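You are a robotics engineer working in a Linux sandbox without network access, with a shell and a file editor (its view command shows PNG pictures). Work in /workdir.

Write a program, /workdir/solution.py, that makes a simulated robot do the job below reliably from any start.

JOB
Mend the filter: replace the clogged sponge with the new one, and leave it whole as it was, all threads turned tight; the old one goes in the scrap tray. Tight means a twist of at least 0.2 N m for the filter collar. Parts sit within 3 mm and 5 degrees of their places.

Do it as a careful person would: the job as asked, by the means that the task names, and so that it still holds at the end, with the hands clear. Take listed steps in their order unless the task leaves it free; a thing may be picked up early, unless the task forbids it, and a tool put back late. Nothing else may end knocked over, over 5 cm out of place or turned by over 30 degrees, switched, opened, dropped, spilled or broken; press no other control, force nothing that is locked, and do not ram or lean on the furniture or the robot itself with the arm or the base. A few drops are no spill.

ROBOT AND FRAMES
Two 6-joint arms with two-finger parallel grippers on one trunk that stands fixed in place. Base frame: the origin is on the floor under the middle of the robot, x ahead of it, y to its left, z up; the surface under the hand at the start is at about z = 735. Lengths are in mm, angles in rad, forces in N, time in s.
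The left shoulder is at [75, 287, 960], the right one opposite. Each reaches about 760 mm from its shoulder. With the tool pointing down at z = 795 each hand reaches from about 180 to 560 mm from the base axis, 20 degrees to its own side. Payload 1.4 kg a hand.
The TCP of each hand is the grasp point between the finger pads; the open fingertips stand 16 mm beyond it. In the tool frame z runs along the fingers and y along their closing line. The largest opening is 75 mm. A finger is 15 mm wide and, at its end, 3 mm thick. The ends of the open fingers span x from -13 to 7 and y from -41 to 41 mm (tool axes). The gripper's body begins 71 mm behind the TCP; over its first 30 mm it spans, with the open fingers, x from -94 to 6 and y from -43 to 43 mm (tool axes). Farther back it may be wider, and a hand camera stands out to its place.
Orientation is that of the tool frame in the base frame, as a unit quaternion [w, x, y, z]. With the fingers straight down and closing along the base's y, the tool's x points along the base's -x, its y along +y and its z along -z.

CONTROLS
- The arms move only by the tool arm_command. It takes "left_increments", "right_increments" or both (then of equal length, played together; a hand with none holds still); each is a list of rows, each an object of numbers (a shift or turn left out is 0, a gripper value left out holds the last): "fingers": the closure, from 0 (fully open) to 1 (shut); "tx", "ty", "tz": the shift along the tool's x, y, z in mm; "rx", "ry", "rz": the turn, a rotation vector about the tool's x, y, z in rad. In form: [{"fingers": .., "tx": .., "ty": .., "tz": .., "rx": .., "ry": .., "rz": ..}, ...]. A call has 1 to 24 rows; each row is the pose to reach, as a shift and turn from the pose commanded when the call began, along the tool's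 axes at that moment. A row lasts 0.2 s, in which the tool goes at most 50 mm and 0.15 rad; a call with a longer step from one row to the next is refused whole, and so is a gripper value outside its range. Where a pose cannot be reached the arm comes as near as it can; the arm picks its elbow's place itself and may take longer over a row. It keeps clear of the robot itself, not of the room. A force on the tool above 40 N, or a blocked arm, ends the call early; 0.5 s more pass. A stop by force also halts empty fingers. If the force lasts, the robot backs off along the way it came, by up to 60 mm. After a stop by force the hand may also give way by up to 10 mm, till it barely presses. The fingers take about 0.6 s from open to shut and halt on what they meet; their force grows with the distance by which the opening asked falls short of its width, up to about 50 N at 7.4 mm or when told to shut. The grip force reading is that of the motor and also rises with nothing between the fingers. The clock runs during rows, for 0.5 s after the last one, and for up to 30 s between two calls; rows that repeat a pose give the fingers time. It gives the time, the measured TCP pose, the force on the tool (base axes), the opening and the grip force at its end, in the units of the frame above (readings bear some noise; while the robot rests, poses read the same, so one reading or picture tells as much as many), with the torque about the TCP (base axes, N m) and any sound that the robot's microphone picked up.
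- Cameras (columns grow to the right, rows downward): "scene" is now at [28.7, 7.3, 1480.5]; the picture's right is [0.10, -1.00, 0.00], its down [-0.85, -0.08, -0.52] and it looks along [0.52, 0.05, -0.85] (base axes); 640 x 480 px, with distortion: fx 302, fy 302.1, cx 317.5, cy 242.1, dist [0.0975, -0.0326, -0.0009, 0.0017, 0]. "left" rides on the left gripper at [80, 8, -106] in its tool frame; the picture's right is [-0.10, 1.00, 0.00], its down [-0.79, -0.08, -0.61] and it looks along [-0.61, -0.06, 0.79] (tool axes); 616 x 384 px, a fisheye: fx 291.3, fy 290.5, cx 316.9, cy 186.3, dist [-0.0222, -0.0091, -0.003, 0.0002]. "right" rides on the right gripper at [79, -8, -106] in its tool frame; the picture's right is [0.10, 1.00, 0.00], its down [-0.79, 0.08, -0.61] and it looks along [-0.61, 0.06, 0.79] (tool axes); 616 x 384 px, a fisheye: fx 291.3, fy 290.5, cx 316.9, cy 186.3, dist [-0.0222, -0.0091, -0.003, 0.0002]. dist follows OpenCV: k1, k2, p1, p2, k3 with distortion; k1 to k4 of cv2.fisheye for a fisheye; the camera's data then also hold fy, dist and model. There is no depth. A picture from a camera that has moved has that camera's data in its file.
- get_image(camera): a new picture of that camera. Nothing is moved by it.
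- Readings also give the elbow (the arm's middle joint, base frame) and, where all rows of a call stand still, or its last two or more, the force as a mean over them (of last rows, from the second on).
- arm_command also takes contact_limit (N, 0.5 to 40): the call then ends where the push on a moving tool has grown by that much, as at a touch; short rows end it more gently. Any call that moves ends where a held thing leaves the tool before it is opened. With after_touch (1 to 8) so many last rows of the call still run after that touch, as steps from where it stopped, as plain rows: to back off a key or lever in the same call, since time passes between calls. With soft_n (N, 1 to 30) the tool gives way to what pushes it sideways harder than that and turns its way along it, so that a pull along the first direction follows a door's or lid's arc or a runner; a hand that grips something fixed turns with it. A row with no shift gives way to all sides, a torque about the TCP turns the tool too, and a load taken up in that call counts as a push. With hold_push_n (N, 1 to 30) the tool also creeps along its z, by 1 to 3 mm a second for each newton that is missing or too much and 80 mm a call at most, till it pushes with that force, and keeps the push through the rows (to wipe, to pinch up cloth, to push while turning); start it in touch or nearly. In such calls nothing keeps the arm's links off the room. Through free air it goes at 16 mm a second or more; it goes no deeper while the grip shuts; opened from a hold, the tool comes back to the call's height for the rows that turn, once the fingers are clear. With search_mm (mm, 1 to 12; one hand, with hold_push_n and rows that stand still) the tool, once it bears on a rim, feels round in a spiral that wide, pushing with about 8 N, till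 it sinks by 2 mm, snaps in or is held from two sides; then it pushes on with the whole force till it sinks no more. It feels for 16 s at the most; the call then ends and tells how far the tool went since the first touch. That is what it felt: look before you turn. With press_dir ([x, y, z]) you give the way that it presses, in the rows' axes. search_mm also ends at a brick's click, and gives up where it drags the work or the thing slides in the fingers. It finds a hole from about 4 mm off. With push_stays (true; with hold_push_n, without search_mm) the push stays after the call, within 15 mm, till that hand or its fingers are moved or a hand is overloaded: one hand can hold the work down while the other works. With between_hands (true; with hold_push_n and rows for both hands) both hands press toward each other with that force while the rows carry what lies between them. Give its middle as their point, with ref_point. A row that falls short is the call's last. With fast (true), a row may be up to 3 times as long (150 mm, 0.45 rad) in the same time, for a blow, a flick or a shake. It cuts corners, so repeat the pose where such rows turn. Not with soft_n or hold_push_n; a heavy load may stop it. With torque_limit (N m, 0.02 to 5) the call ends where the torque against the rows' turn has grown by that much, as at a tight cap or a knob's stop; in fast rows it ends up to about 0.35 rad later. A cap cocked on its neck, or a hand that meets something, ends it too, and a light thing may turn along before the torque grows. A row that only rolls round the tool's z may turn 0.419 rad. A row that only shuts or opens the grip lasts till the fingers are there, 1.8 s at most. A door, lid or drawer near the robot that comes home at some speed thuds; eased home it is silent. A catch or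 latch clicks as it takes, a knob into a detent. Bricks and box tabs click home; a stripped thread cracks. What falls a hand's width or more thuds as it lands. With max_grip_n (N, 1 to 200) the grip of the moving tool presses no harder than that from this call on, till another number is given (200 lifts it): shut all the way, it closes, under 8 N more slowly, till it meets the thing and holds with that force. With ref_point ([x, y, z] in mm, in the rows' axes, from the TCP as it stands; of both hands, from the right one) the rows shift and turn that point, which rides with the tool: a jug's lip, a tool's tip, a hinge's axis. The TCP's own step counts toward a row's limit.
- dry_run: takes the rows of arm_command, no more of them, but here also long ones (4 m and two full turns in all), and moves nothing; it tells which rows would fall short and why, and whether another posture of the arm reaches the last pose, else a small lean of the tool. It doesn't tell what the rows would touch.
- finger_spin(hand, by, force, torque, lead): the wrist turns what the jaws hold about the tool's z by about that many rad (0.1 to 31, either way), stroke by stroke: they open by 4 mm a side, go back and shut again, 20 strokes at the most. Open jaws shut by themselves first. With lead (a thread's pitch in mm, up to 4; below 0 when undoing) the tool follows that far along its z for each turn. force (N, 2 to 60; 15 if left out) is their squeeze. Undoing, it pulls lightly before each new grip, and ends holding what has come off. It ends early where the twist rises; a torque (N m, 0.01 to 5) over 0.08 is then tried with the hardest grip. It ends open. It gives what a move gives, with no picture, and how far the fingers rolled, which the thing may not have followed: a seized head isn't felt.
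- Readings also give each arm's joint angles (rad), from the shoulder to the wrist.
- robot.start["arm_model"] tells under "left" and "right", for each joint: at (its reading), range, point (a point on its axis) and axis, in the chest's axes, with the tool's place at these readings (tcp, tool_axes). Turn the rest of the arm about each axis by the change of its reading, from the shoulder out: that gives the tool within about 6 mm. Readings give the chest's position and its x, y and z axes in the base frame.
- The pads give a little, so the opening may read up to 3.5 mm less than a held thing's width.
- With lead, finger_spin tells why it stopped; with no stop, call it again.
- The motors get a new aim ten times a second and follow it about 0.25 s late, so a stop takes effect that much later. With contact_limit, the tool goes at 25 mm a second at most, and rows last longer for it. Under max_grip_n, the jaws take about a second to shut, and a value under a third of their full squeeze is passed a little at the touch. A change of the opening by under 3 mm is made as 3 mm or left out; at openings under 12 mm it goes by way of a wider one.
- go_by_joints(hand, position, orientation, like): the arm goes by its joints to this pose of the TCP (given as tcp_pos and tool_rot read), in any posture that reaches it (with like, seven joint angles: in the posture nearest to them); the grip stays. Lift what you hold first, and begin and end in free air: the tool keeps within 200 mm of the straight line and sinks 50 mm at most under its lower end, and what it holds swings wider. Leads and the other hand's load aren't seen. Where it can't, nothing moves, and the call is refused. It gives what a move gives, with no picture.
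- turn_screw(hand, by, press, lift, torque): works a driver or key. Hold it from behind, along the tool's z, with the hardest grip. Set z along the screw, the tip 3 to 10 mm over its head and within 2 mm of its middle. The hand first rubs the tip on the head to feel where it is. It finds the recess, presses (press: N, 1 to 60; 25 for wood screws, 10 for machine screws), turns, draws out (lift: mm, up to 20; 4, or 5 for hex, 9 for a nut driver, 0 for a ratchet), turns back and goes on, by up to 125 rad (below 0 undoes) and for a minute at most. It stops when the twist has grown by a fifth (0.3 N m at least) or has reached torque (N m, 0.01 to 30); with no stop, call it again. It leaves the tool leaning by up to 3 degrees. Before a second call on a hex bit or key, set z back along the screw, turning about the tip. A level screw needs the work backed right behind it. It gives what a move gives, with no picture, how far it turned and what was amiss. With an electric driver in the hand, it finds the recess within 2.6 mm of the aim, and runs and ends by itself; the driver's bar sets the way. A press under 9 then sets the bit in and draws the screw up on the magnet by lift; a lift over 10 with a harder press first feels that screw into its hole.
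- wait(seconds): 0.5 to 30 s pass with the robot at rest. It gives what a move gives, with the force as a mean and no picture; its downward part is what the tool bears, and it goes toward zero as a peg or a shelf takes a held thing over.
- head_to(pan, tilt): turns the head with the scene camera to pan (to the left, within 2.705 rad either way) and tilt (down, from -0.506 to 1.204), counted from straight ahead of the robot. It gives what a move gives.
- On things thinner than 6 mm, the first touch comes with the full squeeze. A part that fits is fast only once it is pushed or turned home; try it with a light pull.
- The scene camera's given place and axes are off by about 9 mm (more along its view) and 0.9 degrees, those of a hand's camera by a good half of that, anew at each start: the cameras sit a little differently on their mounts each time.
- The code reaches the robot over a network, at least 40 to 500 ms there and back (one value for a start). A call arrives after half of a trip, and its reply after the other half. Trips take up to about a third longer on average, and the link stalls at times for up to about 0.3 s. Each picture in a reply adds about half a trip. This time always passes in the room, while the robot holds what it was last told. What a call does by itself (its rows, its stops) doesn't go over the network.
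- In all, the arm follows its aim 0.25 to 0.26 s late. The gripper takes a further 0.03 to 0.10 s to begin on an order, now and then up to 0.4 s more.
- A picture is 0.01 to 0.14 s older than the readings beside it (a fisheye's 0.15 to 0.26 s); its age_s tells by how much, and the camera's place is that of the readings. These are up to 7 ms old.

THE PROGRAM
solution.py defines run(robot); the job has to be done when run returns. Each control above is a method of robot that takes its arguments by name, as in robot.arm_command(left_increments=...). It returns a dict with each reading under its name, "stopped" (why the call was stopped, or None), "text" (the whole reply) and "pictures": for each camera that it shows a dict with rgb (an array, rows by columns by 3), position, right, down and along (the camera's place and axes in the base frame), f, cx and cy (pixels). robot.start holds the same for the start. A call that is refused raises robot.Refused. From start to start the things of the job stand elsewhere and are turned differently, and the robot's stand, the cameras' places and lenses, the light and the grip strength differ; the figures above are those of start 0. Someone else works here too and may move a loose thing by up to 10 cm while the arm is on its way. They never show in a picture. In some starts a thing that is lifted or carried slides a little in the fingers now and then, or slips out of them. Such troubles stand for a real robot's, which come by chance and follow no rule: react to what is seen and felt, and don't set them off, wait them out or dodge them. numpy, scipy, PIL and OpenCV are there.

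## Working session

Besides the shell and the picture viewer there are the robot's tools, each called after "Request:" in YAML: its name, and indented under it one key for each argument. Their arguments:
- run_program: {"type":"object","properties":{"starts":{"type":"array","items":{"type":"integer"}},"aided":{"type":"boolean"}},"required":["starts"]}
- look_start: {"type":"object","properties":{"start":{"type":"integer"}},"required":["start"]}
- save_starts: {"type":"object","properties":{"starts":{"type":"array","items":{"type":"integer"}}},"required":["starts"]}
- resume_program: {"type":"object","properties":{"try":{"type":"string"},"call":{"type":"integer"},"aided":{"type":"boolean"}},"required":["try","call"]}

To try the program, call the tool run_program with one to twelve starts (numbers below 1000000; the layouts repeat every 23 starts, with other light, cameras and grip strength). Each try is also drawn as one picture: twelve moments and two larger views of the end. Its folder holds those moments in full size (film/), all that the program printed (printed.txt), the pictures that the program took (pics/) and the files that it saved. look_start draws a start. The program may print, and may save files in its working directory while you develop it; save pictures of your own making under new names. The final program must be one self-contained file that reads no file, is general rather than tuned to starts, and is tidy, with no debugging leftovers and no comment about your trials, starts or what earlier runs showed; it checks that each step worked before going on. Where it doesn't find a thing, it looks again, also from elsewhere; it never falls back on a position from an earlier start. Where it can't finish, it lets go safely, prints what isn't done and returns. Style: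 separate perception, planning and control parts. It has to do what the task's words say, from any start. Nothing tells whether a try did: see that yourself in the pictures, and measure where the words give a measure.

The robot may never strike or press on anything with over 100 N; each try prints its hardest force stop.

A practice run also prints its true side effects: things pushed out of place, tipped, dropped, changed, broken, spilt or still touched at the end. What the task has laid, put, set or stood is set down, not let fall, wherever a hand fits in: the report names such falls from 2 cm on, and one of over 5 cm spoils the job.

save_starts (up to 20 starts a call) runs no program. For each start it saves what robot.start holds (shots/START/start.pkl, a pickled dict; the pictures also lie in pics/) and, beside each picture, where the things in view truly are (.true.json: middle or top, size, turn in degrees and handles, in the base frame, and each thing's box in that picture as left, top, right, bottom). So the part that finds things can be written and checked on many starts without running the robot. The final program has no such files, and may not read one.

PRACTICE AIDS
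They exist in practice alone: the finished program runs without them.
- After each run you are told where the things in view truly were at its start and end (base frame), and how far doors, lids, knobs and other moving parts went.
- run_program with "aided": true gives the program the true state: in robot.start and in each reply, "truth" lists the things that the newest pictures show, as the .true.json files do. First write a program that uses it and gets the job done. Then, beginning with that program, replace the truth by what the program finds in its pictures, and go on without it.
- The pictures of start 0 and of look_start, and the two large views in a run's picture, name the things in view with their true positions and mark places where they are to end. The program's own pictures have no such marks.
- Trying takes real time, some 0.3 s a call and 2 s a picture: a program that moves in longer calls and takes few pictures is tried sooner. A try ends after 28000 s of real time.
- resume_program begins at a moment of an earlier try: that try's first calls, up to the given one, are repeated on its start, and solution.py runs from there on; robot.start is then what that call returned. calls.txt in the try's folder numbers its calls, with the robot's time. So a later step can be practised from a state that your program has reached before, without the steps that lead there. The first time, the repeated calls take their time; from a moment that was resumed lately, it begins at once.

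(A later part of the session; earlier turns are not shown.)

```bash
cd /workdir && cat src/g_handling.py
```

```text
# =============================================================================
# Control: looking, taking and setting down
# =============================================================================

WIDE_REACH = 135.0  # how far from its last place a thing is looked for at first
SOFT_SQUEEZE = 2.0  # N; any harder, and a sponge pinches the post
FIRST_SQUEEZE = 18.0  # N with which the fingers meet a loose hard part
DRIFT = 14.0  # a thing that shows this near its last place hasn't moved: the arm's reckoning has


class Handler:
    """What both arms can do with any part, with a look before and a check after."""

    def __init__(self, link):
        self.link, self.arms = link, link.arms
        self.scene = Scene()
        self.planner = Planner(self.scene, self.arms)

    # --- getting about ---

    def fold(self):
        for arm in self.arms:
            for goal in (np.r_[arm.q[0], REST[1:]], REST):
                arm.follow(np.linspace(arm.q, goal, int(np.abs(goal - arm.q).max() / 0.11) + 2)[1:], FULL_OPENING)

    def travel(self, arm, goal, opening=None):
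        arm.follow(self.planner.route(arm, goal, max(arm.opening, opening or 0.0)), opening)
        arm.lead = np.clip(arm.lead, -DEAD_BAND, DEAD_BAND)

    def travel_to(self, arm, tool, opening=None):
        q = self.planner.rate(arm, tool, arm.opening)[1]
        if arm.pose_at(q).gap(tool)[0] > 15:
            raise Trouble(f"the {arm.name} hand can't reach its pose")
        self.travel(arm, arm.kinematics.within_limits(q), opening)

    def rest(self, arm):
        if not arm.resting:
            self.travel(arm, REST, None if arm.load else FULL_OPENING)

    def make_way(self, arm):
        self.rest(self.planner.other(arm))

    # --- looking ---

    def view(self, arm=None):
        """A new picture by a hand's camera, or else by the head's."""
        floor = self.scene.floor_points(10.0) if self.scene.board else None
        return arm.view(floor) if arm else View(self.link.picture("scene"), floor=floor)

    def survey(self):
        """Find the board and all on it."""
        scene, board = self.scene, None
        pan, tilt = self.link.readings["head pan, tilt"]
        for turned in (0.0, 0.5, -0.5):
            if turned:
                self.link.call("head_to", pan=pan + turned, tilt=tilt)
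            board = find_board(self.view())
            if board:
                break
        if board is None:
            raise Trouble("the work board isn't in sight")
        scene.place_board(board)
        view = self.view()
        for thing in (scene.filter, scene.new_sponge):
            self.spot(view, thing)
        tray = find_tray(view, scene, scene.floor_points(10.0))[0]
        if tray:
            scene.place_tray(tray)

    def spot(self, view, thing):
        """Note where a thing shows in a picture from afar, if it does."""
        body = find_anywhere(view, self.scene, thing)
        if body:
            sight = body.middle - view.pose.p
            height = BOARD_Z + (body.height / 2 if body.pose.standing else body.radius)
            place = body.pose.shifted(sight * (height - body.middle[2]) / sight[2])
            thing.pose = Pose(level(place.p) + UP * BOARD_Z) if body.pose.standing else place
        return body is not None

    def occluders(self, arm, thing):
        other = self.planner.other(arm)
        return (self.scene.solids(thing, self.scene.tray)
                + ([Body(arm.load.shape, arm.load_pose)] if arm.load else [])
                + ([] if other.resting else [Spheres(other.spheres(other.q, other.opening))]))

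    def sight(self, arm, thing, reach=10.0, touched=False, view=None):
        """Measure a thing's pose with a hand's camera. Returns the picture, or None if it doesn't show there."""
        view = view or self.view(arm)
        others, shifts = self.occluders(arm, thing), plane_grid(reach, reach, 3.0 if reach < 40 else 5.0)
        shifts = shifts[self.scene.over_board(thing.middle + shifts, 50.0)]
        body = find_body(view, thing.shape, [thing.pose], shifts, others, 12.0 if reach > 12 else 5.0,
                         detail=thing.detail)
        if body is None and reach > 40:
            body = find_body(view, thing.shape, thing.resting_poses(thing.middle), shifts, others, detail=thing.detail)
        if body is None or abs(body.middle[2] - thing.middle[2]) > 45:
            return None
        if not body.pose.standing:
            thing.pose = body.pose
            return view
        first = not arm.sightings
        seen = arm.calibrate(body.pose, 0.008 if thing is self.scene.filter else 0.03, 1.5)
        pose = Pose(seen.apply(UP * body.seen_height) - UP * body.seen_height)
        error = level(thing.pose.p - pose.p)
        if not touched and thing.pose.standing and norm(error) < (2.8 * DRIFT if first else DRIFT):
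            arm.shift, pose = arm.shift + error, pose.shifted(error)
        thing.pose = pose
        view.pose, view.gripper.pose = arm.tool * arm.mount, arm.tool
        return view

    def resight(self, arm, thing, reach=10.0, touched=False):
        """Measure a thing's pose anew from nearby. If it doesn't show further afield either, it counts as lost."""
        view = self.view(arm)
        for width in (reach, WIDE_REACH):
            if self.sight(arm, thing, width, touched, view):
                return view
        thing.pose = None
        raise Trouble(f"the {thing.name} isn't where it was")

    def look_at(self, arm, target, thing=None, anew=False):
        """Point a hand's camera at a target; with anew, from elsewhere than where it is."""
        self.make_way(arm)
        options = [(cost + 9 * (anew and np.abs(q - arm.q).max() < 0.6), q)
                   for cost, q in self.planner.viewpoints(arm, target, thing)]
        self.travel(arm, cheapest(options, "there is no place to look from"), None if arm.load else FULL_OPENING)

    def nearest_arm(self, target, thing=None):
        """The free arm that has the best view of a point."""
        return cheapest([(cost, arm) for arm in self.arms if not arm.load
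                         for cost, _ in self.planner.viewpoints(arm, target, thing)], "there is no place to look from")

    def inspect(self, arm, thing):
        """Go and measure a thing. If it doesn't show near its last place from two sides, it counts as lost."""
        for anew in (False, True):
            self.look_at(arm, thing.middle, thing, anew)
            view = self.sight(arm, thing, WIDE_REACH)
            if view:
                return view
        thing.pose = None
        raise Trouble(f"the {thing.name} can't be made out")

    def outlooks(self):
        """Pictures of the board: by the head's camera, then by the hands' from several places."""
        for arm in self.arms:
            self.rest(arm)
        yield self.view()
        for x, y in ((-130, -150), (-130, 150), (-230, 0), (0, -230), (0, 230), (-250, -250), (-250, 250)):
            target = self.scene.board.apply((x, y, 20))
            try:
                arm = self.nearest_arm(target)
            except Trouble:
                continue
            self.look_at(arm, target)
            yield self.view(arm)

    def search(self, thing):
        if not any(self.spot(view, thing) for view in self.outlooks()):
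            raise Trouble(f"the {thing.name} is nowhere in sight")

    def inspect_tray(self, arm):
        scene = self.scene
        if arm and scene.tray:
            self.look_at(arm, scene.tray.pose.p, scene.tray)
            if self.sight_tray(self.view(arm), WIDE_REACH):
                return
        scene.tray = None
        for view in self.outlooks():
            tray = find_tray(view, scene, scene.floor_points(10.0))[0]
            if tray:
                return scene.place_tray(tray)
        raise Trouble("the scrap tray is nowhere in sight")

    def sight_tray(self, view, reach):
        scene = self.scene
        tray = find_tray(view, scene, plane_grid(reach, reach, 10.0) + level(scene.tray.pose.p) + UP * BOARD_Z)[0]
        if tray:
            scene.place_tray(tray)
        return tray is not None

    # --- taking ---

    def reach_for(self, arm, part, frame, grip, opening, pinned=False):
        """Bring the open fingers round a part, following it if it has moved. Returns the part's frame.

        A part that is pinned down can't have gone, even if it doesn't show.
        """
        host, look = self.scene.host_of(part), self.sight if pinned else self.resight
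        rise = (part.height if frame.standing else part.radius) + TIP_REACH + 18 - ((frame * grip).p - frame.p)[2]
        for _ in range(3):
            was = frame
            self.travel_to(arm, (frame * grip).shifted(UP * rise), opening)
            look(arm, host, 24.0)
            frame = frame.laid_on(self.facing(part, frame))
            if frame.gap(was)[1] > 0.5 or frame.gap(was)[0] > 45:
                raise Trouble(f"the {part.name} was moved")
            if frame.gap(was)[0] < 15:
                break
        arm.move((frame * grip).shifted(UP * 14), 12.0)
        for _ in range(2):
            arm.settle(frame * grip, 1.5)
            if not self.sight(arm, host, 6.0, touched=True):
                break
            frame = frame.laid_on(self.facing(part, frame))
            if arm.tool.gap(frame * grip)[0] < 2.5:
                break
        return frame

    def facing(self, part, frame):
        """A part's pose, taken from the end that a frame starts at."""
        pose = self.scene.pose_of(part)
        if part.reversible and np.dot(pose.axis, frame.axis) < 0:
            return Pose.along(pose.apply(UP * part.height), -pose.axis)
        return pose

    def clasp(self, arm, part, width=None):
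        """Close the fingers: on a sponge to its grip width, on a hard part with all their force."""
        if part.soft:
            arm.set_fingers(part.grip_width, SOFT_SQUEEZE)
            for _ in range(3):
                if arm.opening > part.grip_width + 0.2:
                    self.link.call("wait", seconds=0.5)
            return
        if part is not self.scene.filter and part not in self.scene.filter.levels:
            with suppress(Stopped):
                arm.set_fingers(0.0, FIRST_SQUEEZE)
        try:
            arm.set_fingers(0.0)
        except Stopped:  # the jolt of the fingers can read as a push on the tool
            arm.set_fingers(0.0)
        if abs(arm.opening - (width or part.grip_width)) > 9:
            raise Trouble(f"the fingers missed the {part.name}")

    def hold(self, arm, part, frame):
        """Note that a hand now carries a part, which it took at frame."""
        in_tool = arm.tool.inverse() * frame
        axis = unit(in_tool.axis * (1, 0, 1))
        centred = Pose(in_tool.p * (1, 0, 1), np.column_stack([np.cross((0, 1, 0), axis), (0, 1, 0), axis]))
        self.scene.filter.remove(part)
        self.scene.carried.add(part)
        arm.load, arm.grip = part, centred.inverse()

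    def unload(self, arm):
        arm.load.pose = arm.load_pose
        self.scene.carried.discard(arm.load)
        arm.load = arm.grip = None

    def still_holds(self, arm, view=None):
        """Whether a hand still has its part. Notes how far that has slid in the fingers."""
        part = arm.load
        if not part.soft and arm.opening < part.grip_width - 12:
            return False
        view = view or self.view(arm)
        body = find_held(view, part, arm.load_pose, arm.opening)
        if body:
            self.hold(arm, part, body.pose)
        return body is not None or not part.soft or fills_fingers(view, part)

    def check_load(self, arm, view=None):
        was = arm.grip
        if not self.still_holds(arm, view):
            raise Trouble(f"the {arm.load.name} slipped out of the fingers")
        if angle_between(arm.grip.axis, was.axis) > 0.45:
            raise Trouble(f"the {arm.load.name} has turned in the fingers")

    def clear_post(self, arm):
        """Lift the carried part till it is well over the post."""
        for _ in range(3):
            short = self.scene.filter.pose.p[2] + POST_TOP + 14 - arm.load_pose.p[2]
            if short > 0:
                arm.move(arm.tool.shifted(UP * (short + 13)), 7.0)
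            self.check_load(arm)
            if arm.load_pose.p[2] > self.scene.filter.pose.p[2] + POST_TOP + 12:
                return
        raise Trouble(f"the {arm.load.name} doesn't come off the post")

    def grasp(self, arm, part, frame, grip):
        """Close a hand on a part that is at about this frame. Returns the frame at which it was found."""
        self.make_way(arm)
        frame = self.reach_for(arm, part, frame.laid_on(self.facing(part, frame)), grip, part.clear_width)
        self.clasp(arm, part)
        return frame

    def take(self, arm, part, grip, frame=None):
        """Pick a part up, from the board or off the post."""
        on_post = part in self.scene.filter.levels
        rise, ignore = self.planner.pick_arguments(part)
        frame = frame or cheapest(self.planner.stations(arm, self.scene.pose_of(part), grip, rise, ignore),
                                  f"the {part.name} is out of reach")
        self.hold(arm, part, self.grasp(arm, part, frame, grip))
        if on_post:
            return self.clear_post(arm)
        way = self.planner.way_out(arm)
        if way.any():
            arm.follow(arm.trace(arm.tool.shifted(UP * 5 + share * way) for share in np.linspace(0, 1, 9)))
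        arm.retreat(UP * rise, 7.0)
        self.check_load(arm)

    def rearrange(self, part):
        """Stand up a part that lies, or move one to where it is easier to take."""
        arm, grip, frame, landing = self.planner.rearrangement(part)
        self.inspect(arm, self.scene.host_of(part))
        self.take(arm, part, grip, frame)
        self.set_down(arm, landing)
        self.resight(arm, part, 40.0, touched=True)

    def fetch(self, part, tilts):
        """Have a hand hold a part so that it can deliver it. Returns that arm and the frame to deliver it in."""
        scene = self.scene
        for _ in range(7):
            arm = self.carrier(part)
            if arm:
                cost, frame = best_of(self.planner.deliveries(arm, part, arm.grip))
                if np.isfinite(cost):
                    return arm, frame
                self.park(arm)
            if scene.pose_of(part) is None:
                self.search(part)
            host, plan = scene.host_of(part), self.planner.transfer(part, tilts)
            arm = plan[0] if plan else self.nearest_arm(host.middle, host)
            self.inspect(arm, host)
            plan = self.planner.transfer(part, tilts)
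            if plan is None:
                self.rearrange(part)
                continue
            if plan[0] is not arm:
                self.inspect(plan[0], host)
            self.take(plan[0], part, plan[1])
        raise Trouble(f"the {part.name} couldn't be picked up")

    def carrier(self, part):
        return next((arm for arm in self.arms if arm.load is part), None)

    # --- setting down ---

    def set_down(self, arm, frame, rise=35.0):
        """Leave the carried part at a frame on the board or in the tray, and draw the hand away."""
        part = arm.load
        self.travel_to(arm, (frame * arm.grip).shifted(UP * rise))
        self.check_load(arm)
        arm.move((frame * arm.grip).shifted(UP * 14), 10.0)
        arm.move((frame * arm.grip).shifted(-UP * 5), 3.0)
        arm.relax()
        arm.set_fingers(part.clear_width)
        self.unload(arm)
        if frame.axis[2] > 0.5:
            part.pose = Pose(level(part.pose.p) + UP * min(frame.p[2], BOARD_Z + TRAY_FLOOR))
        top = max(part.pose.apply(UP * part.height)[2], BOARD_Z + 2 * part.radius)
        arm.retreat(UP * (top + TIP_REACH + 20 - arm.tool.p[2]))

    def park(self, arm):
        """Stand the carried part on a free place of the board."""
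        part = arm.load
        self.make_way(arm)
        places = self.planner.parking(arm, part, arm.grip) or self.planner.landings(arm, part, arm.grip, True)
        self.set_down(arm, cheapest(places, f"there is no room for the {part.name}"))
        self.resight(arm, part, 24.0, touched=True)
```

```bash
cd /workdir && cat src/h_job.py
```

```text
# =============================================================================
# Control: the job
# =============================================================================

ATTEMPTS = 6
HOLD_PUSH = 17.0  # N with which the foot is held down
TURN_PUSH = 18.0  # N with which the collar is pressed, so that the foot doesn't turn along
TIGHT = 0.33  # N m, as read with the wrist's own friction
STROKE_OPENING = 60.0
THREAD_TOP = 99.0  # the collar's height where its thread begins
THREAD_TURN = 3 * 2 * np.pi  # rad from the collar's seat to the top of its thread


class Job(Handler):
    """The steps of the job. Each starts from the state that things are in, so it can be tried again."""

    def __init__(self, link):
        super().__init__(link)
        self.home = None  # where the filter is kept while it is worked on
        self.failed_holds = []

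    def run(self):
        steps = (("find the filter", self.find_filter),
                 ("take the lift tube off", self.remove_tube),
                 ("unscrew the collar", self.remove_collar),
                 ("put the clogged sponge in the scrap tray", self.scrap_old_sponge),
                 ("put the new sponge on", self.fit_new_sponge),
                 ("screw the collar on tight", self.fit_collar),
                 ("push the lift tube home", self.fit_tube))
        for number, (_, step) in enumerate(steps):
            trouble = self.attempt(step)
            if trouble:
                print(f"Gave up because {trouble}. Not done: " + "; ".join(name for name, _ in steps[number:]) + ".")
                break
        self.attempt(self.free_hands)
        self.attempt(self.withdraw)

    def attempt(self, step):
        """Try a step till it works. Returns the last trouble if it never does."""
        trouble = None
        for arm in self.arms:
            arm.refused.clear()
        for _ in range(ATTEMPTS):
            try:
                if trouble:
                    self.recover()
                return step()
            except Trouble as error:
                trouble = error
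        return trouble

    def recover(self):
        """Get the hands out of whatever they were doing, the upper one first, and find what has gone missing."""
        scene = self.scene
        busy = sorted((arm for arm in self.arms if not arm.resting), key=lambda arm: -arm.tool.p[2])
        for arm in busy:
            arm.relax()
        for arm in busy if scene.board else ():
            self.extricate(arm)
            if arm is not busy[-1]:
                self.rest(arm)
        for thing in (scene.filter, *scene.parts) if scene.board else ():
            if thing.pose is None and thing not in scene.filter.levels:
                self.retrieve(thing)

    def extricate(self, arm):
        """Let go of anything that isn't being carried, and raise the hand higher than the filter."""
        part = arm.load
        if part and not self.still_holds(arm):
            self.unload(arm)
            part.pose = None
        if not arm.load and 5 < arm.opening < STROKE_OPENING:
            arm.set_fingers(min(FULL_OPENING, arm.opening + 20))
        lowest = arm.load_pose.p[2] if arm.load else arm.tool.p[2] - TIP_REACH
        rise = min(BOARD_Z + self.scene.filter.height + 15 - lowest, 100.0)
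        if rise > 0:
            arm.retreat(UP * rise, 10.0)

    def retrieve(self, thing):
        """Find a thing that has gone missing. A part may be on the post."""
        scene = self.scene
        if thing is not scene.filter:
            view = self.inspect(self.nearest_arm(scene.filter.middle, scene.filter), scene.filter)
            height = find_level(view, scene, thing, thing.seat - 2, POST_TOP + 2)
            if height is not None:
                return scene.filter.add(thing, height)
        self.search(thing)

    def free_hands(self):
        for arm in self.arms:
            if arm.load:
                self.park(arm)

    def withdraw(self):
        for arm in self.arms if self.scene.board else ():
            self.rest(arm)

    def ready_filter(self):
        """Bring the filter nearer if it stands too far off to be worked on."""
        foot = self.scene.filter
        if self.planner.overreach(foot.pose.p) <= 0:
            return
        self.free_hands()
        self.inspect(self.planner.removal()[0], foot)
        arm, grip, frame, way = self.planner.removal()
        height, width = foot.handle
        self.make_way(arm)
        self.reach_for(arm, foot, frame, grip, width + 30)
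        self.clasp(arm, foot, width)
        down = arm.tool
        for offset, pace in ((UP * 16, 5.0), (UP * 16 + way, 7.0), (way - UP * 2, 3.0)):
            arm.move(down.shifted(offset), pace)
        arm.relax()
        arm.set_fingers(width + 30)
        foot.pose = foot.pose.shifted(level(arm.tool.p - down.p))
        arm.retreat(UP * (foot.height - height + TIP_REACH + 22))
        self.resight(arm, foot, 24.0, touched=True)

    # --- taking the filter apart ---

    def find_filter(self):
        self.fold()
        self.survey()
        if self.scene.filter.pose is None:
            self.search(self.scene.filter)

    def remove_tube(self):
        tube = self.scene.tube
        if tube in self.scene.filter.levels:
            self.pull_tube()
        if self.carrier(tube):
            self.park(self.carrier(tube))

    def pull_tube(self):
        """One hand presses the foot down while the other tugs harder and harder."""
        scene, planner, tube = self.scene, self.planner, self.scene.tube
        nearest = self.nearest_arm(scene.filter.middle, scene.filter)
        self.inspect(nearest, scene.filter)
        self.ready_filter()
        self.inspect(planner.other(nearest), scene.filter)
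        holder, hold, frame, grip = planner.tug(self.failed_holds)
        puller = planner.other(holder)
        self.failed_holds.append((holder, hold))
        self.make_way(holder)
        pressing = self.press_foot(holder, hold)
        frame = self.reach_for(puller, tube, frame.laid_on(scene.pose_of(tube)), grip, 45.0, pinned=True)
        self.clasp(puller, tube)
        gripped = puller.tool
        loose = self.tug(holder, pressing, puller)
        puller.relax()
        if loose:
            self.hold(puller, tube, puller.tool * gripped.inverse() * frame)
        holder.relax()
        holder.retreat(UP * (35 if loose else 12) + 0.6 * level(holder.tool.p - scene.filter.pose.p))
        if not loose:
            puller.move(gripped.shifted(-UP * 2), 3.0)
            raise Trouble("the lift tube doesn't come off")
        self.clear_post(puller)

    def tug(self, holder, pressing, puller):
        """Pull in ever harder pulses, as long as the foot is held down. Returns whether the tube came off."""
        gripping, start = puller.q, puller.tool.p[2]
        self.link.sounds = ""
        with suppress(Stopped):
            for peak in (24, 30, 36, 42, 48):
                pulls = np.minimum([14, 25, 36, 48, 48, 48, 36, 25, 14], peak)
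                pushes = np.maximum(0.8 * np.r_[pulls[1:], 14], HOLD_PUSH)
                self.link.play({puller: [gripping + puller.straining(UP * pull, gripping) for pull in pulls],
                                holder: [pressing + holder.straining(-UP * push, pressing) for push in pushes]})
                if "pop" in self.link.sounds or not self.presses_foot(holder):
                    break
                if puller.tool.p[2] - start > 20:
                    return True
        return "pop" in self.link.sounds

    def presses_foot(self, arm):
        tip = self.scene.filter.pose.local(arm.tool.apply((0, 0, TIP_REACH)))
        return -5 < tip[2] - FOOT[0][2] < 7 and abs(norm(tip[:2]) - HOLD_RADIUS) < 9.5

    def press_foot(self, arm, hold):
        """Press the foot's disc down with the shut fingertips. Returns the joint angles at the touch."""
        foot = self.scene.filter
        away = unit(level(hold.apply((0, 0, TIP_REACH))))

        def over(out, up):
            return hold.shifted(foot.pose.p + away * out + UP * up)

        for widest, up, reach in ((60, 100, 30.0), (20, 50, 20.0)):
            was = foot.pose
            outs = [(self.planner.rate(arm, over(out, up), 0.0)[0] - out / 40, out) for out in range(0, widest + 1, 10)]
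            self.travel_to(arm, over(cheapest(outs, "the foot is out of reach"), up), 0.0)
            self.resight(arm, foot, reach)
            if foot.pose.gap(was)[0] > 20:
                raise Trouble("the filter was moved")
        arm.settle(over(2, 20), 1.5)
        self.sight(arm, foot)
        arm.settle(over(0, 2), 1.5, 3.0)
        touch = arm.q
        arm.play([touch + arm.straining(-UP * push, touch) for push in HOLD_PUSH * np.array([0.3, 0.6, 0.9, 1, 1])])
        if not self.presses_foot(arm):
            raise Trouble("the fingertips missed the foot")
        return touch

    def collar_frame(self, yaw):
        return Pose.upright(self.scene.pose_of(self.scene.collar).p, yaw)

    def sweep(self, arm, grip, start, end, pace, place=None):
        """Joint angles that swing the hand about the collar's axis, which glides to a place meanwhile."""
        here = (arm.tool * grip.inverse()).p
        shares = np.linspace(0, 1, int(abs(end - start) / pace) + 2)
        way = 0 * here if place is None else place - here
        return arm.trace(Pose.upright(here + share * way, start + share * (end - start)) * grip for share in shares)

    def grip_collar(self, arm, grip, yaw):
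        """Grip the collar low on its rim, yet clear of the sponge."""
        collar = self.scene.collar
        lower = np.clip(self.scene.filter.levels[collar] - collar.seat - 2.5, 0, 2.5)
        for _ in range(3):
            arm.settle(self.collar_frame(yaw).raised(-lower) * grip, 1.8, 4.0)
            self.clasp(arm, collar)
            if arm.opening < 46:
                return
            arm.set_fingers(STROKE_OPENING)
            lower -= 1.5

    def stroke(self, arm, grip, start, end, push, limit=np.inf):
        """Turn the gripped collar, pressing so that the foot keeps its hold on the board.

        With a limit (N m), the twist is read on the way, and the stroke ends once it has twice been over it.
        Returns whether that happened.
        """
        here = (arm.tool * grip.inverse()).p
        back = level(self.home - here)
        path = self.sweep(arm, grip, start, end, 0.11, here + back * min(1.0, 8 / (norm(back) + 1e-9)))
        rows, over = (len(path) if np.isinf(limit) else 8), 0
        for first in range(0, len(path) - 2, rows):
            arm.bear(path[first:first + rows + 1], -UP * push)
            over += arm.torque[2] > limit
            if over == 2:
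                break
        arm.relax()
        return over == 2

    def swing_back(self, arm, grip, start, end):
        """Let the collar go and swing round it for the next stroke. Returns the collar's height."""
        scene = self.scene
        arm.set_fingers(STROKE_OPENING)
        here = (arm.tool * grip.inverse()).p
        scene.filter.pose = Pose(level(here) + UP * scene.filter.pose.p[2])
        arm.move(arm.tool.shifted(UP * 14))
        arm.follow(self.sweep(arm, grip, start, end, 0.125)[1:])
        return self.measure(arm, scene.collar)

    def come_to_collar(self, clockwise):
        """Bring a hand over the collar. Returns the arm, its grip and the yaws at which strokes start and end."""
        scene = self.scene
        self.ready_filter()
        arm = self.planner.strokes(self.arms)[0]
        self.inspect(arm, scene.filter)
        _, grip, low, high = self.planner.strokes([arm])
        start, end = (high, low) if clockwise else (low, high)
        self.travel_to(arm, (self.collar_frame(start) * grip).shifted(UP * 45), STROKE_OPENING)
        self.resight(arm, scene.filter, 24.0)
        arm.move((self.collar_frame(start) * grip).shifted(UP * 14), 12.0)
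        self.measure(arm, scene.collar)
        self.home = scene.filter.pose.p
        return arm, grip, start, end

    def remove_collar(self):
        collar = self.scene.collar
        if collar in self.scene.filter.levels:
            self.unscrew_collar()
        if self.carrier(collar):
            self.park(self.carrier(collar))

    def unscrew_collar(self):
        scene, collar = self.scene, self.scene.collar
        arm, grip, start, end = self.come_to_collar(clockwise=False)
        height, turned = scene.filter.levels[collar], 0.0
        for _ in range(14):
            self.grip_collar(arm, grip, start)
            self.stroke(arm, grip, start, end, TURN_PUSH if height < collar.seat + 1.2 else 6.0)
            turned += end - start
            if turned > 1.07 * THREAD_TURN and height > collar.seat + 6 and not self.lifts_foot(arm, collar, grip):
                self.hold(arm, collar, arm.tool * grip.inverse())
                return self.clear_post(arm)
            height = self.swing_back(arm, grip, end, start)
        raise Trouble("the collar doesn't come loose")

    def lifts_foot(self, arm, part, grip):
        """Lift a gripped part a little, and see whether the foot comes along. If so, set it down again."""
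        foot, down = self.scene.filter, arm.tool
        foot.pose = Pose(level((down * grip.inverse()).p) + UP * foot.pose.p[2])
        arm.move(down.shifted(UP * 13), 4.0)
        rest, held = foot.without(part), Body(part.shape, arm.tool * grip.inverse())
        body = find_body(self.view(arm), rest.shape, [rest.pose, rest.pose.raised(10)], plane_grid(6, 6, 3.0), [held], 5.0)
        if body and body.pose.p[2] - foot.pose.p[2] < 0.5 * (arm.tool.p[2] - down.p[2]):
            return False
        arm.move(down.shifted(-UP * 2), 3.0)
        return arm.tool.p[2] - down.p[2] < 5

    def scrap_old_sponge(self):
        scene, sponge = self.scene, self.scene.old_sponge
        if not scene.in_tray(sponge):
            if not self.carrier(sponge):
                self.ready_filter()
                self.inspect_tray(self.nearest_arm(scene.tray.pose.p, scene.tray) if scene.tray else None)
            arm, frame = self.fetch(sponge, SPONGE_TILTS)
            self.set_down(arm, frame, 45.0)
            self.resight(arm, sponge, 24.0, touched=True)
        arm = self.nearest_arm(sponge.middle, scene.tray)
        if not self.sight_tray(self.inspect(arm, sponge), 30.0):
            self.inspect_tray(arm)
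        if not scene.in_tray(sponge):
            raise Trouble("the clogged sponge isn't in the scrap tray")

    # --- putting it together ---

    def thread_on(self, arm, frame, rim, goal):
        """Lower the carried part over the post, past the height of a rim that it may catch on, towards a goal.

        From then on the part counts as the filter's. Returns the grip by which the hand still has it.
        """
        foot = self.scene.filter

        def at(height, aside=0.0):
            return frame.laid_on(foot.pose.raised(height)).shifted(aside) * arm.grip

        self.make_way(arm)
        for _ in range(3):
            was = foot.pose
            self.travel_to(arm, at(POST_TOP + 30))
            self.check_load(arm, self.resight(arm, foot, 24.0))
            if foot.pose.gap(was)[0] < 15:
                break
        for _ in range(3):
            arm.settle(at(POST_TOP + 5), 0.8)
            self.check_load(arm, self.resight(arm, foot, 6.0, touched=True))
            if norm(level(arm.load_pose.p - foot.pose.p)) < 1.0:
                break
        for radius in (0.0, 2.5, 4.0):
            if radius:
                spiral = [radius * np.sin(np.pi * share) ** 0.5 * heading(14 * share) for share in np.linspace(0, 1, 19)]
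                arm.follow(arm.trace(at(rim - 7, aside) for aside in spiral))
            else:
                arm.move(at(max(rim - 10, goal)), 2.5)
            self.check_load(arm)
            if self.load_height(arm) < rim - 3.5:
                break
        else:
            raise Trouble(f"the {arm.load.name} catches on the post")
        if goal < rim - 10:
            arm.move(at(goal), 4.0)
            self.check_load(arm)
        part, grip = arm.load, arm.grip
        foot.add(part, max(self.load_height(arm), part.seat))
        self.unload(arm)
        return grip

    def load_height(self, arm):
        return float(self.scene.filter.pose.local(arm.load_pose.p)[2])

    def measure(self, arm, part):
        """Look at the filter and note a part's height on it. The part is left out of the filter's own fit."""
        scene = self.scene
        scene.filter.remove(part)
        try:
            view = self.resight(arm, scene.filter, 15.0, touched=True)
        finally:
            part.pose = None
        height = find_level(view, scene, part, part.seat - 3, POST_TOP + 4)
        if height is None:
            raise Trouble(f"the {part.name} doesn't show on the post")
        scene.filter.add(part, max(height, part.seat))
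        return height

    def fit_new_sponge(self):
        scene, sponge = self.scene, self.scene.new_sponge
        if scene.filter.levels.get(sponge, np.inf) > sponge.seat + 5:
            self.ready_filter()
            arm, frame = self.fetch(sponge, SPONGE_TILTS)
            self.thread_on(arm, frame, NECK_TOP, sponge.seat - 5)
            arm.relax()
            arm.set_fingers(FULL_OPENING)
            arm.retreat(UP * 75)
            if self.measure(arm, sponge) > sponge.seat + 5:
                raise Trouble("the new sponge doesn't go down the post")
        scene.filter.add(sponge, sponge.seat)

    def fit_collar(self):
        scene, collar = self.scene, self.scene.collar
        if collar in scene.filter.levels:
            arm, grip, start, end = self.come_to_collar(clockwise=True)
        else:
            self.ready_filter()
            arm, frame = self.fetch(collar, COLLAR_TILTS)
            end, start = cheapest(self.planner.sweeps(arm, arm.grip), "no hand can turn the collar")
            grip = self.thread_on(arm, frame, NECK_TOP, THREAD_TOP - 4)
            self.home = scene.filter.pose.p
            self.stroke(arm, grip, start, end, 5.0)
            self.swing_back(arm, grip, end, start)
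            grip = grip_at(collar.grip_height, np.arcsin(grip.axis[0]))
        self.screw_down(arm, grip, start, end)
        arm.retreat(UP * 30)

    def screw_down(self, arm, grip, start, end):
        """Turn the collar down till it is on its seat and resists with more than the twist that is asked."""
        collar, seated = self.scene.collar, 0
        for _ in range(12):
            self.grip_collar(arm, grip, start)
            resists = self.stroke(arm, grip, start, end, TURN_PUSH + 2 * seated, TIGHT)
            height = self.swing_back(arm, grip, end, start)
            if resists and height < collar.seat + 3.5:
                return self.scene.filter.add(collar, collar.seat)
            seated = min(seated + (height < collar.seat + 1.5), 3)
        raise Trouble("the collar doesn't come tight")

    def fit_tube(self):
        scene, tube = self.scene, self.scene.tube
        self.ready_filter()
        self.link.sounds = ""
        if tube in scene.filter.levels:
            options = [(cost, (arm, frame, grip)) for arm in self.arms for cost, frame, grip, _ in self.planner.pulls(arm)]
            arm, frame, grip = cheapest(options, "no hand can get at the lift tube")
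            self.inspect(arm, scene.filter)
            self.grasp(arm, tube, frame, grip)
        else:
            arm, frame = self.fetch(tube, TUBE_TILTS)
            grip = self.thread_on(arm, frame, POST_TOP, POST_TOP - 10)
        if not (self.push_home(arm) or self.lifts_foot(arm, tube, grip)):
            self.hold(arm, tube, arm.tool * grip.inverse())
            raise Trouble("the lift tube doesn't hold")
        scene.filter.add(tube, tube.seat)
        arm.relax()
        arm.set_fingers(tube.clear_width)
        arm.retreat(UP * 55)
        if self.measure(arm, tube) > tube.seat + 3.5:
            raise Trouble("the lift tube isn't home")

    def push_home(self, arm):
        """Push the gripped tube down harder and harder. Returns whether it was heard to snap in."""
        tube = self.scene.tube
        seated = arm.tool.shifted(UP * (tube.seat - self.scene.filter.levels[tube]))
        nearly = arm.trace([seated.shifted(UP * 3)])
        try:
            for push in (8, 14, 20, 26, 32, 38, 44):
                arm.bear(nearly * 3, -UP * push)
                if "snap" in self.link.sounds:
                    break
        except Stopped:
            arm.move(seated.shifted(-UP * 3), 4.0)
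        arm.relax()
        return "snap" in self.link.sounds


def run(robot):
    Job(Link(robot)).run()
```

```bash
cd /workdir && awk 'length>120{print FILENAME":"FNR": "$0}' src/*.py; cat harness.py; cat ed.py; ./py -c "import pyflakes" ; ./py -c "import pylint"
```

```text
src/b_vision.py:17: # Before balancing, the board's warmth (red less blue), tint (red and blue against green) and brightness are within this.
src/b_vision.py:223:         return np.min([box_distance(np.column_stack([radial, local[:, 2] - (low + high) / 2]), (radius, (high - low) / 2))
src/e_planning.py:180:         for distance, slant, spin in itertools.product((310, 380, 450), (0.6, 0.73, 0.45, 0.95), (0, -0.5, 0.5, -1, 1, -1.5, 1.5)):
src/e_planning.py:200:                 yield 0.7 * cost + low + 0.5 * self.rate(arm, (frame * grip).shifted(UP * rise), opening, ignore, q)[0], frame
src/e_planning.py:225:             cost = 4 * abs(tilt - tilts[0]) + self.station_cost(arm, scene.pose_of(part), grip, *self.pick_arguments(part))
src/e_planning.py:279:             heights, tilts = (0.55 * part.height, 0.78 * part.height), np.outer((-1, 1), np.arange(0.7, 2.4, 0.15)).ravel()
src/e_planning.py:283:             cost, frame = min((option for pose in poses for option in self.stations(arm, pose, grip, *self.pick_arguments(part))),
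src/e_planning.py:310:             options += [(cost + 3 * tilt + self.rate(arm, frame.shifted(way) * grip, FULL_OPENING, (foot,))[0], (arm, grip, frame, way))
src/e_planning.py:325:         for side, lean, skew, spin in itertools.product(np.arange(-1.8, 1.81, 0.45), (0.42, 0.55, 0.68), (-0.65, 0, 0.65),
src/e_planning.py:368:         down, up = ([self.rate(arm, Pose.upright(foot.pose.p + UP * height, yaw) * grip, 62.0, (foot, collar))[0] for yaw in yaws]
src/e_planning.py:370:         return [(max(down[first:last + 1]) + 0.2 * (up[first] + up[last]) + 16 / (yaws[last] - yaws[first]), (yaws[first], yaws[last]))
src/e_planning.py:378:             options += [(cost + 8 * abs(tilt - COLLAR_TILTS[0]), (arm, grip, *yaws)) for cost, yaws in self.sweeps(arm, grip)]
src/e_planning.py:408:                 path += list(np.linspace(start, end, int(max(shift / 34, angle / 0.11, np.abs(end - start).max() / 0.12)) + 2)[1:])
src/h_job.py:298:         body = find_body(self.view(arm), rest.shape, [rest.pose, rest.pose.raised(10)], plane_grid(6, 6, 3.0), [held], 5.0)
src/h_job.py:345:                 spiral = [radius * np.sin(np.pi * share) ** 0.5 * heading(14 * share) for share in np.linspace(0, 1, 19)]
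src/h_job.py:425:             options = [(cost, (arm, frame, grip)) for arm in self.arms for cost, frame, grip, _ in self.planner.pulls(arm)]
# ---- dev harness ----
import pickle,sys,time,traceback,os,types,base64,zlib,copy
np.set_printoptions(precision=1,suppress=True,linewidth=220)
_m=types.ModuleType('sol'); sys.modules['sol']=_m
for _k,_v in list(globals().items()):
    if isinstance(_v,type) and _v.__module__==Pose.__module__ and _v is not Pose: _v.__module__='sol'; setattr(_m,_k,_v)
Pose.__module__='sol'; _m.Pose=Pose
DBG=open(os.environ.get('DBGFILE','dbg.txt'),'w'); LOG=[]; DEPTH=[0]; JOB=[None]; SAVE=[True]; VIS=[]; RESUME=[None]; SNAPS={}; LAST={}
def now(): return JOB[0].link.readings['time'] if JOB[0] else 0
def say(*a): print(f'[{len(LOG)-1} {now():.0f}s]'+' '*DEPTH[0],*a,file=DBG,flush=True)
_call=Link.call
def call(self,control,**k):
    o=_call(self,control,**k)
    for c,p in o.get('pictures',{}).items():
        if SAVE[0] and control=='get_image':
            cv2.imwrite(f'im_{len(LOG):03d}.jpg',np.asarray(p['rgb'])[...,::-1],[cv2.IMWRITE_JPEG_QUALITY,95,cv2.IMWRITE_JPEG_SAMPLING_FACTOR,cv2.IMWRITE_JPEG_SAMPLING_FACTOR_444])
            LAST['pic']=len(LOG)
    LOG.append((control,k,{**o,'pictures':{c:{a:b for a,b in p.items() if a!='rgb'} for c,p in o.get('pictures',{}).items()}}))
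    extra=[l for l in o['text'].split('\n') if l and not l.startswith(('left_','right_','time','chest','head pan','taken','left joints','right joints','stops so'))]
    if extra: say('TEXT',extra)
    return o
Link.call=call
def tr(names=('filter foot','lift tube','filter collar','clogged sponge','new sponge')):
    return ' '.join(f"{t['name'].split()[t['name'][0] in 'fls']}{[int(x) for x in t['centre']]}y{t['yaw']:.0f}t{t['tilt']}".replace(' ','') for t in JOB[0].link.readings.get('truth',[]) if t['name'] in names)
TN={'filter':'filter foot','lift tube':'lift tube','collar':'filter collar','clogged sponge':'clogged sponge','new sponge':'new sponge'}
def fmt(x):
    if isinstance(x,Pose): return f'{x.p}/{np.degrees(x.axis[:2])}'
    if isinstance(x,(Arm,Part,Filter)): return x.name
    if isinstance(x,Body): return f'Body({fmt(x.pose)} m{x.match:.2f} q{x.quality:.2f})'
    if isinstance(x,float): return f'{x:.2f}'
    if isinstance(x,(tuple,)): return '('+', '.join(map(fmt,x))+')'
    if isinstance(x,(View,Box,Scene,list)) or callable(x): return type(x).__name__
    return str(x)
def state(a):
    r=a.link.readings
    return f"{a.name[0]} {a.tool.p} F{np.array(r[a.name+'_wrist_force'])} T{(100*a.torque).round().astype(int)} w{a.opening} g{r[a.name+'_grasp_force']}"
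def traced(cls,name,before=True,after=None):
    if not hasattr(cls,name): return
    f=getattr(cls,name)
    def g(self,*a,**k):
        head=name+'('+', '.join(map(fmt,a))+')'
        if before: say(head); DEPTH[0]+=1
        try: out=f(self,*a,**k)
        except Trouble as e:
            if not getattr(e,'said',0): say('TROUBLE in',name,':',e); e.said=1
            raise
        finally:
            if before: DEPTH[0]-=1
        if after: say('=',name if before else head,after(self,out,*a,**k))
        return out
    g.__name__=name
    setattr(cls,name,g)
def recorded(name,after=None):
    f=globals()[name]
    def g(view,*a,**k):
        if SAVE[0]: args=pickle.dumps((a,k))
        LAST['fit']=None; out=f(view,*a,**k)
        if SAVE[0]: VIS.append(dict(i=LAST['pic'],name=name,pose=view.pose,tool=view.gripper and view.gripper.pose,args=args,out=pickle.dumps(out),last=pickle.dumps(LAST['fit']),truth=JOB[0].link.readings.get('truth')))
        if after: after(out,view,*a,**k)
        return out
    globals()[name]=g
_fit=Body.fit
def fit(self,*a,**k):
    _fit(self,*a,**k); LAST['fit']=self; return self
Body.fit=fit
recorded('find_body',lambda b,*a,**k:LAST.update(body=b or LAST['fit']))
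def _lv(h,view,scene,part,*a):
    b=LAST['fit']; say('level',part.name,fmt(h),b and f'm{b.match:.2f} q{b.quality:.2f} {scene.filter.pose.local(b.pose.p)}',tr((TN[part.name],'filter foot')))
recorded('find_level',_lv)
recorded('find_tray',lambda o,*a:say('tray',fmt(o[0]),'%.2f'%o[1],tr(('scrap tray',))))
def _hd(b,view,part,pose,opening):
    f=JOB[0].scene.filter.pose; T={t['name']:np.array(t['centre']) for t in JOB[0].link.readings.get('truth',[]) if 'centre' in t}
    rel=f'rel{pose.apply(UP*part.height/2)-f.p} true{T[TN[part.name]]-T["filter foot"]+(0,0,61)}' if TN[part.name] in T and 'filter foot' in T else ''
    say('held',part.name,'w',opening,b and f'q{b.quality:.2f} {fmt(pose.inverse()*b.pose)}',rel,tr((TN[part.name],)))
recorded('find_held',_hd)
def after_sight(self,out,arm,thing,*a,**k):
    return f"{'ok' if out else 'MISSED'} {fmt(LAST['body'])} -> {thing.pose.p} sh{arm.shift[:2]} {tr((TN[thing.name],))}"
for n in 'find_filter remove_tube remove_collar scrap_old_sponge fit_new_sponge fit_collar fit_tube check_work withdraw recover retrieve search inspect inspect_tray rearrange take park pull_tube screw_down free_hands'.split(): traced(Job,n)
traced(Job,'sight',False,after_sight)
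traced(Job,'spot',False,lambda s,o,v,t:f'{o} {fmt(LAST.get("body"))} -> {fmt(t.pose)}')
for n in 'press_foot set_down thread_on lifts_foot'.split(): traced(Job,n,True,lambda s,o,a,*r,**k:f'{fmt(o) if isinstance(o,(float,bool)) else ""} {state(a)} {tr()}')
traced(Job,'load_height',False,lambda s,o,a:'%.1f '%o+state(a)+' '+tr(('filter foot',TN[a.load.name])))
traced(Job,'clasp',False,lambda s,o,a,*r,**k:state(a))
traced(Arm,'bear',False,lambda s,o,*r,**k:state(s)+' '+tr(('filter foot','filter collar','lift tube')))
traced(Arm,'settle',False,lambda s,o,p,*r,**k:'err %s %.3f'%(s.tool.p-p.p,s.tool.gap(p)[1]))
for n in ('tug','strokes','transfer','rearrangement','removal'): traced(Planner,n,False,lambda s,o,*r,**k:fmt(o))
_play=Link.play
def play(self,plans,*a,**k):
    _play(self,plans,*a,**k)
    if len(plans)>1: say('two',*[state(arm) for arm in plans],tr(('filter foot','lift tube')))
Link.play=play
_attempt=Job.attempt
def attempt(self,step):
    if RESUME[0]:
        if step.__name__!=RESUME[0]: return None
        RESUME[0]=None
    if SAVE[0]:
        link=self.link; keep=link.robot,link.readings,[a.finger_shots for a in self.arms]
        link.robot=None; link.readings={k:v for k,v in link.readings.items() if k!='pictures'}
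        for a in self.arms: a.finger_shots=[None]*3
        SNAPS[step.__name__]=(len(LOG)-1,pickle.dumps(self)); link.robot,link.readings=keep[:2]
        for a,f in zip(self.arms,keep[2]): a.finger_shots=f
    return _attempt(self,step)
Job.attempt=attempt
SNAP=None
def run(robot):
    LOG.append(('start',{},robot.start))
    try:
        if SNAP:
            RESUME[0],n,blob=SNAP; JOB[0]=pickle.loads(zlib.decompress(base64.b64decode(blob))); JOB[0].link.robot=robot; LOG.extend([LOG[0]]*n)
        else: JOB[0]=Job(Link(robot))
        JOB[0].run()
        if 'truth' in robot.start: JOB[0].link.picture('scene'); say('END',tr())
    except BaseException:
        say(traceback.format_exc()); raise
    finally:
        if SAVE[0]: pickle.dump(LOG,open('log.pkl','wb')); pickle.dump(VIS,open('vis.pkl','wb')); pickle.dump(SNAPS,open('snaps.pkl','wb'))
def sub(f,a,b,n=1):
    p='/workdir/src/'+f if '/' not in f else f
    s=open(p).read(); assert s.count(a)>=1,(f,a[:60]); assert n==0 or s.count(a)==n,(f,a[:60],s.count(a))
    open(p,'w').write(s.replace(a,b))
def cut(f,a,z,b):
    p='/workdir/src/'+f if '/' not in f else f
    s=open(p).read(); i=s.index(a); j=s.index(z,i+1) if z else len(s)
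    open(p,'w').write(s[:i]+b+s[j:])Traceback (most recent call last):
  File "<string>", line 1, in <module>
    import pyflakes
ModuleNotFoundError: No module named 'pyflakes'
Traceback (most recent call last):
  File "<string>", line 1, in <module>
    import pylint
ModuleNotFoundError: No module named 'pylint'
```

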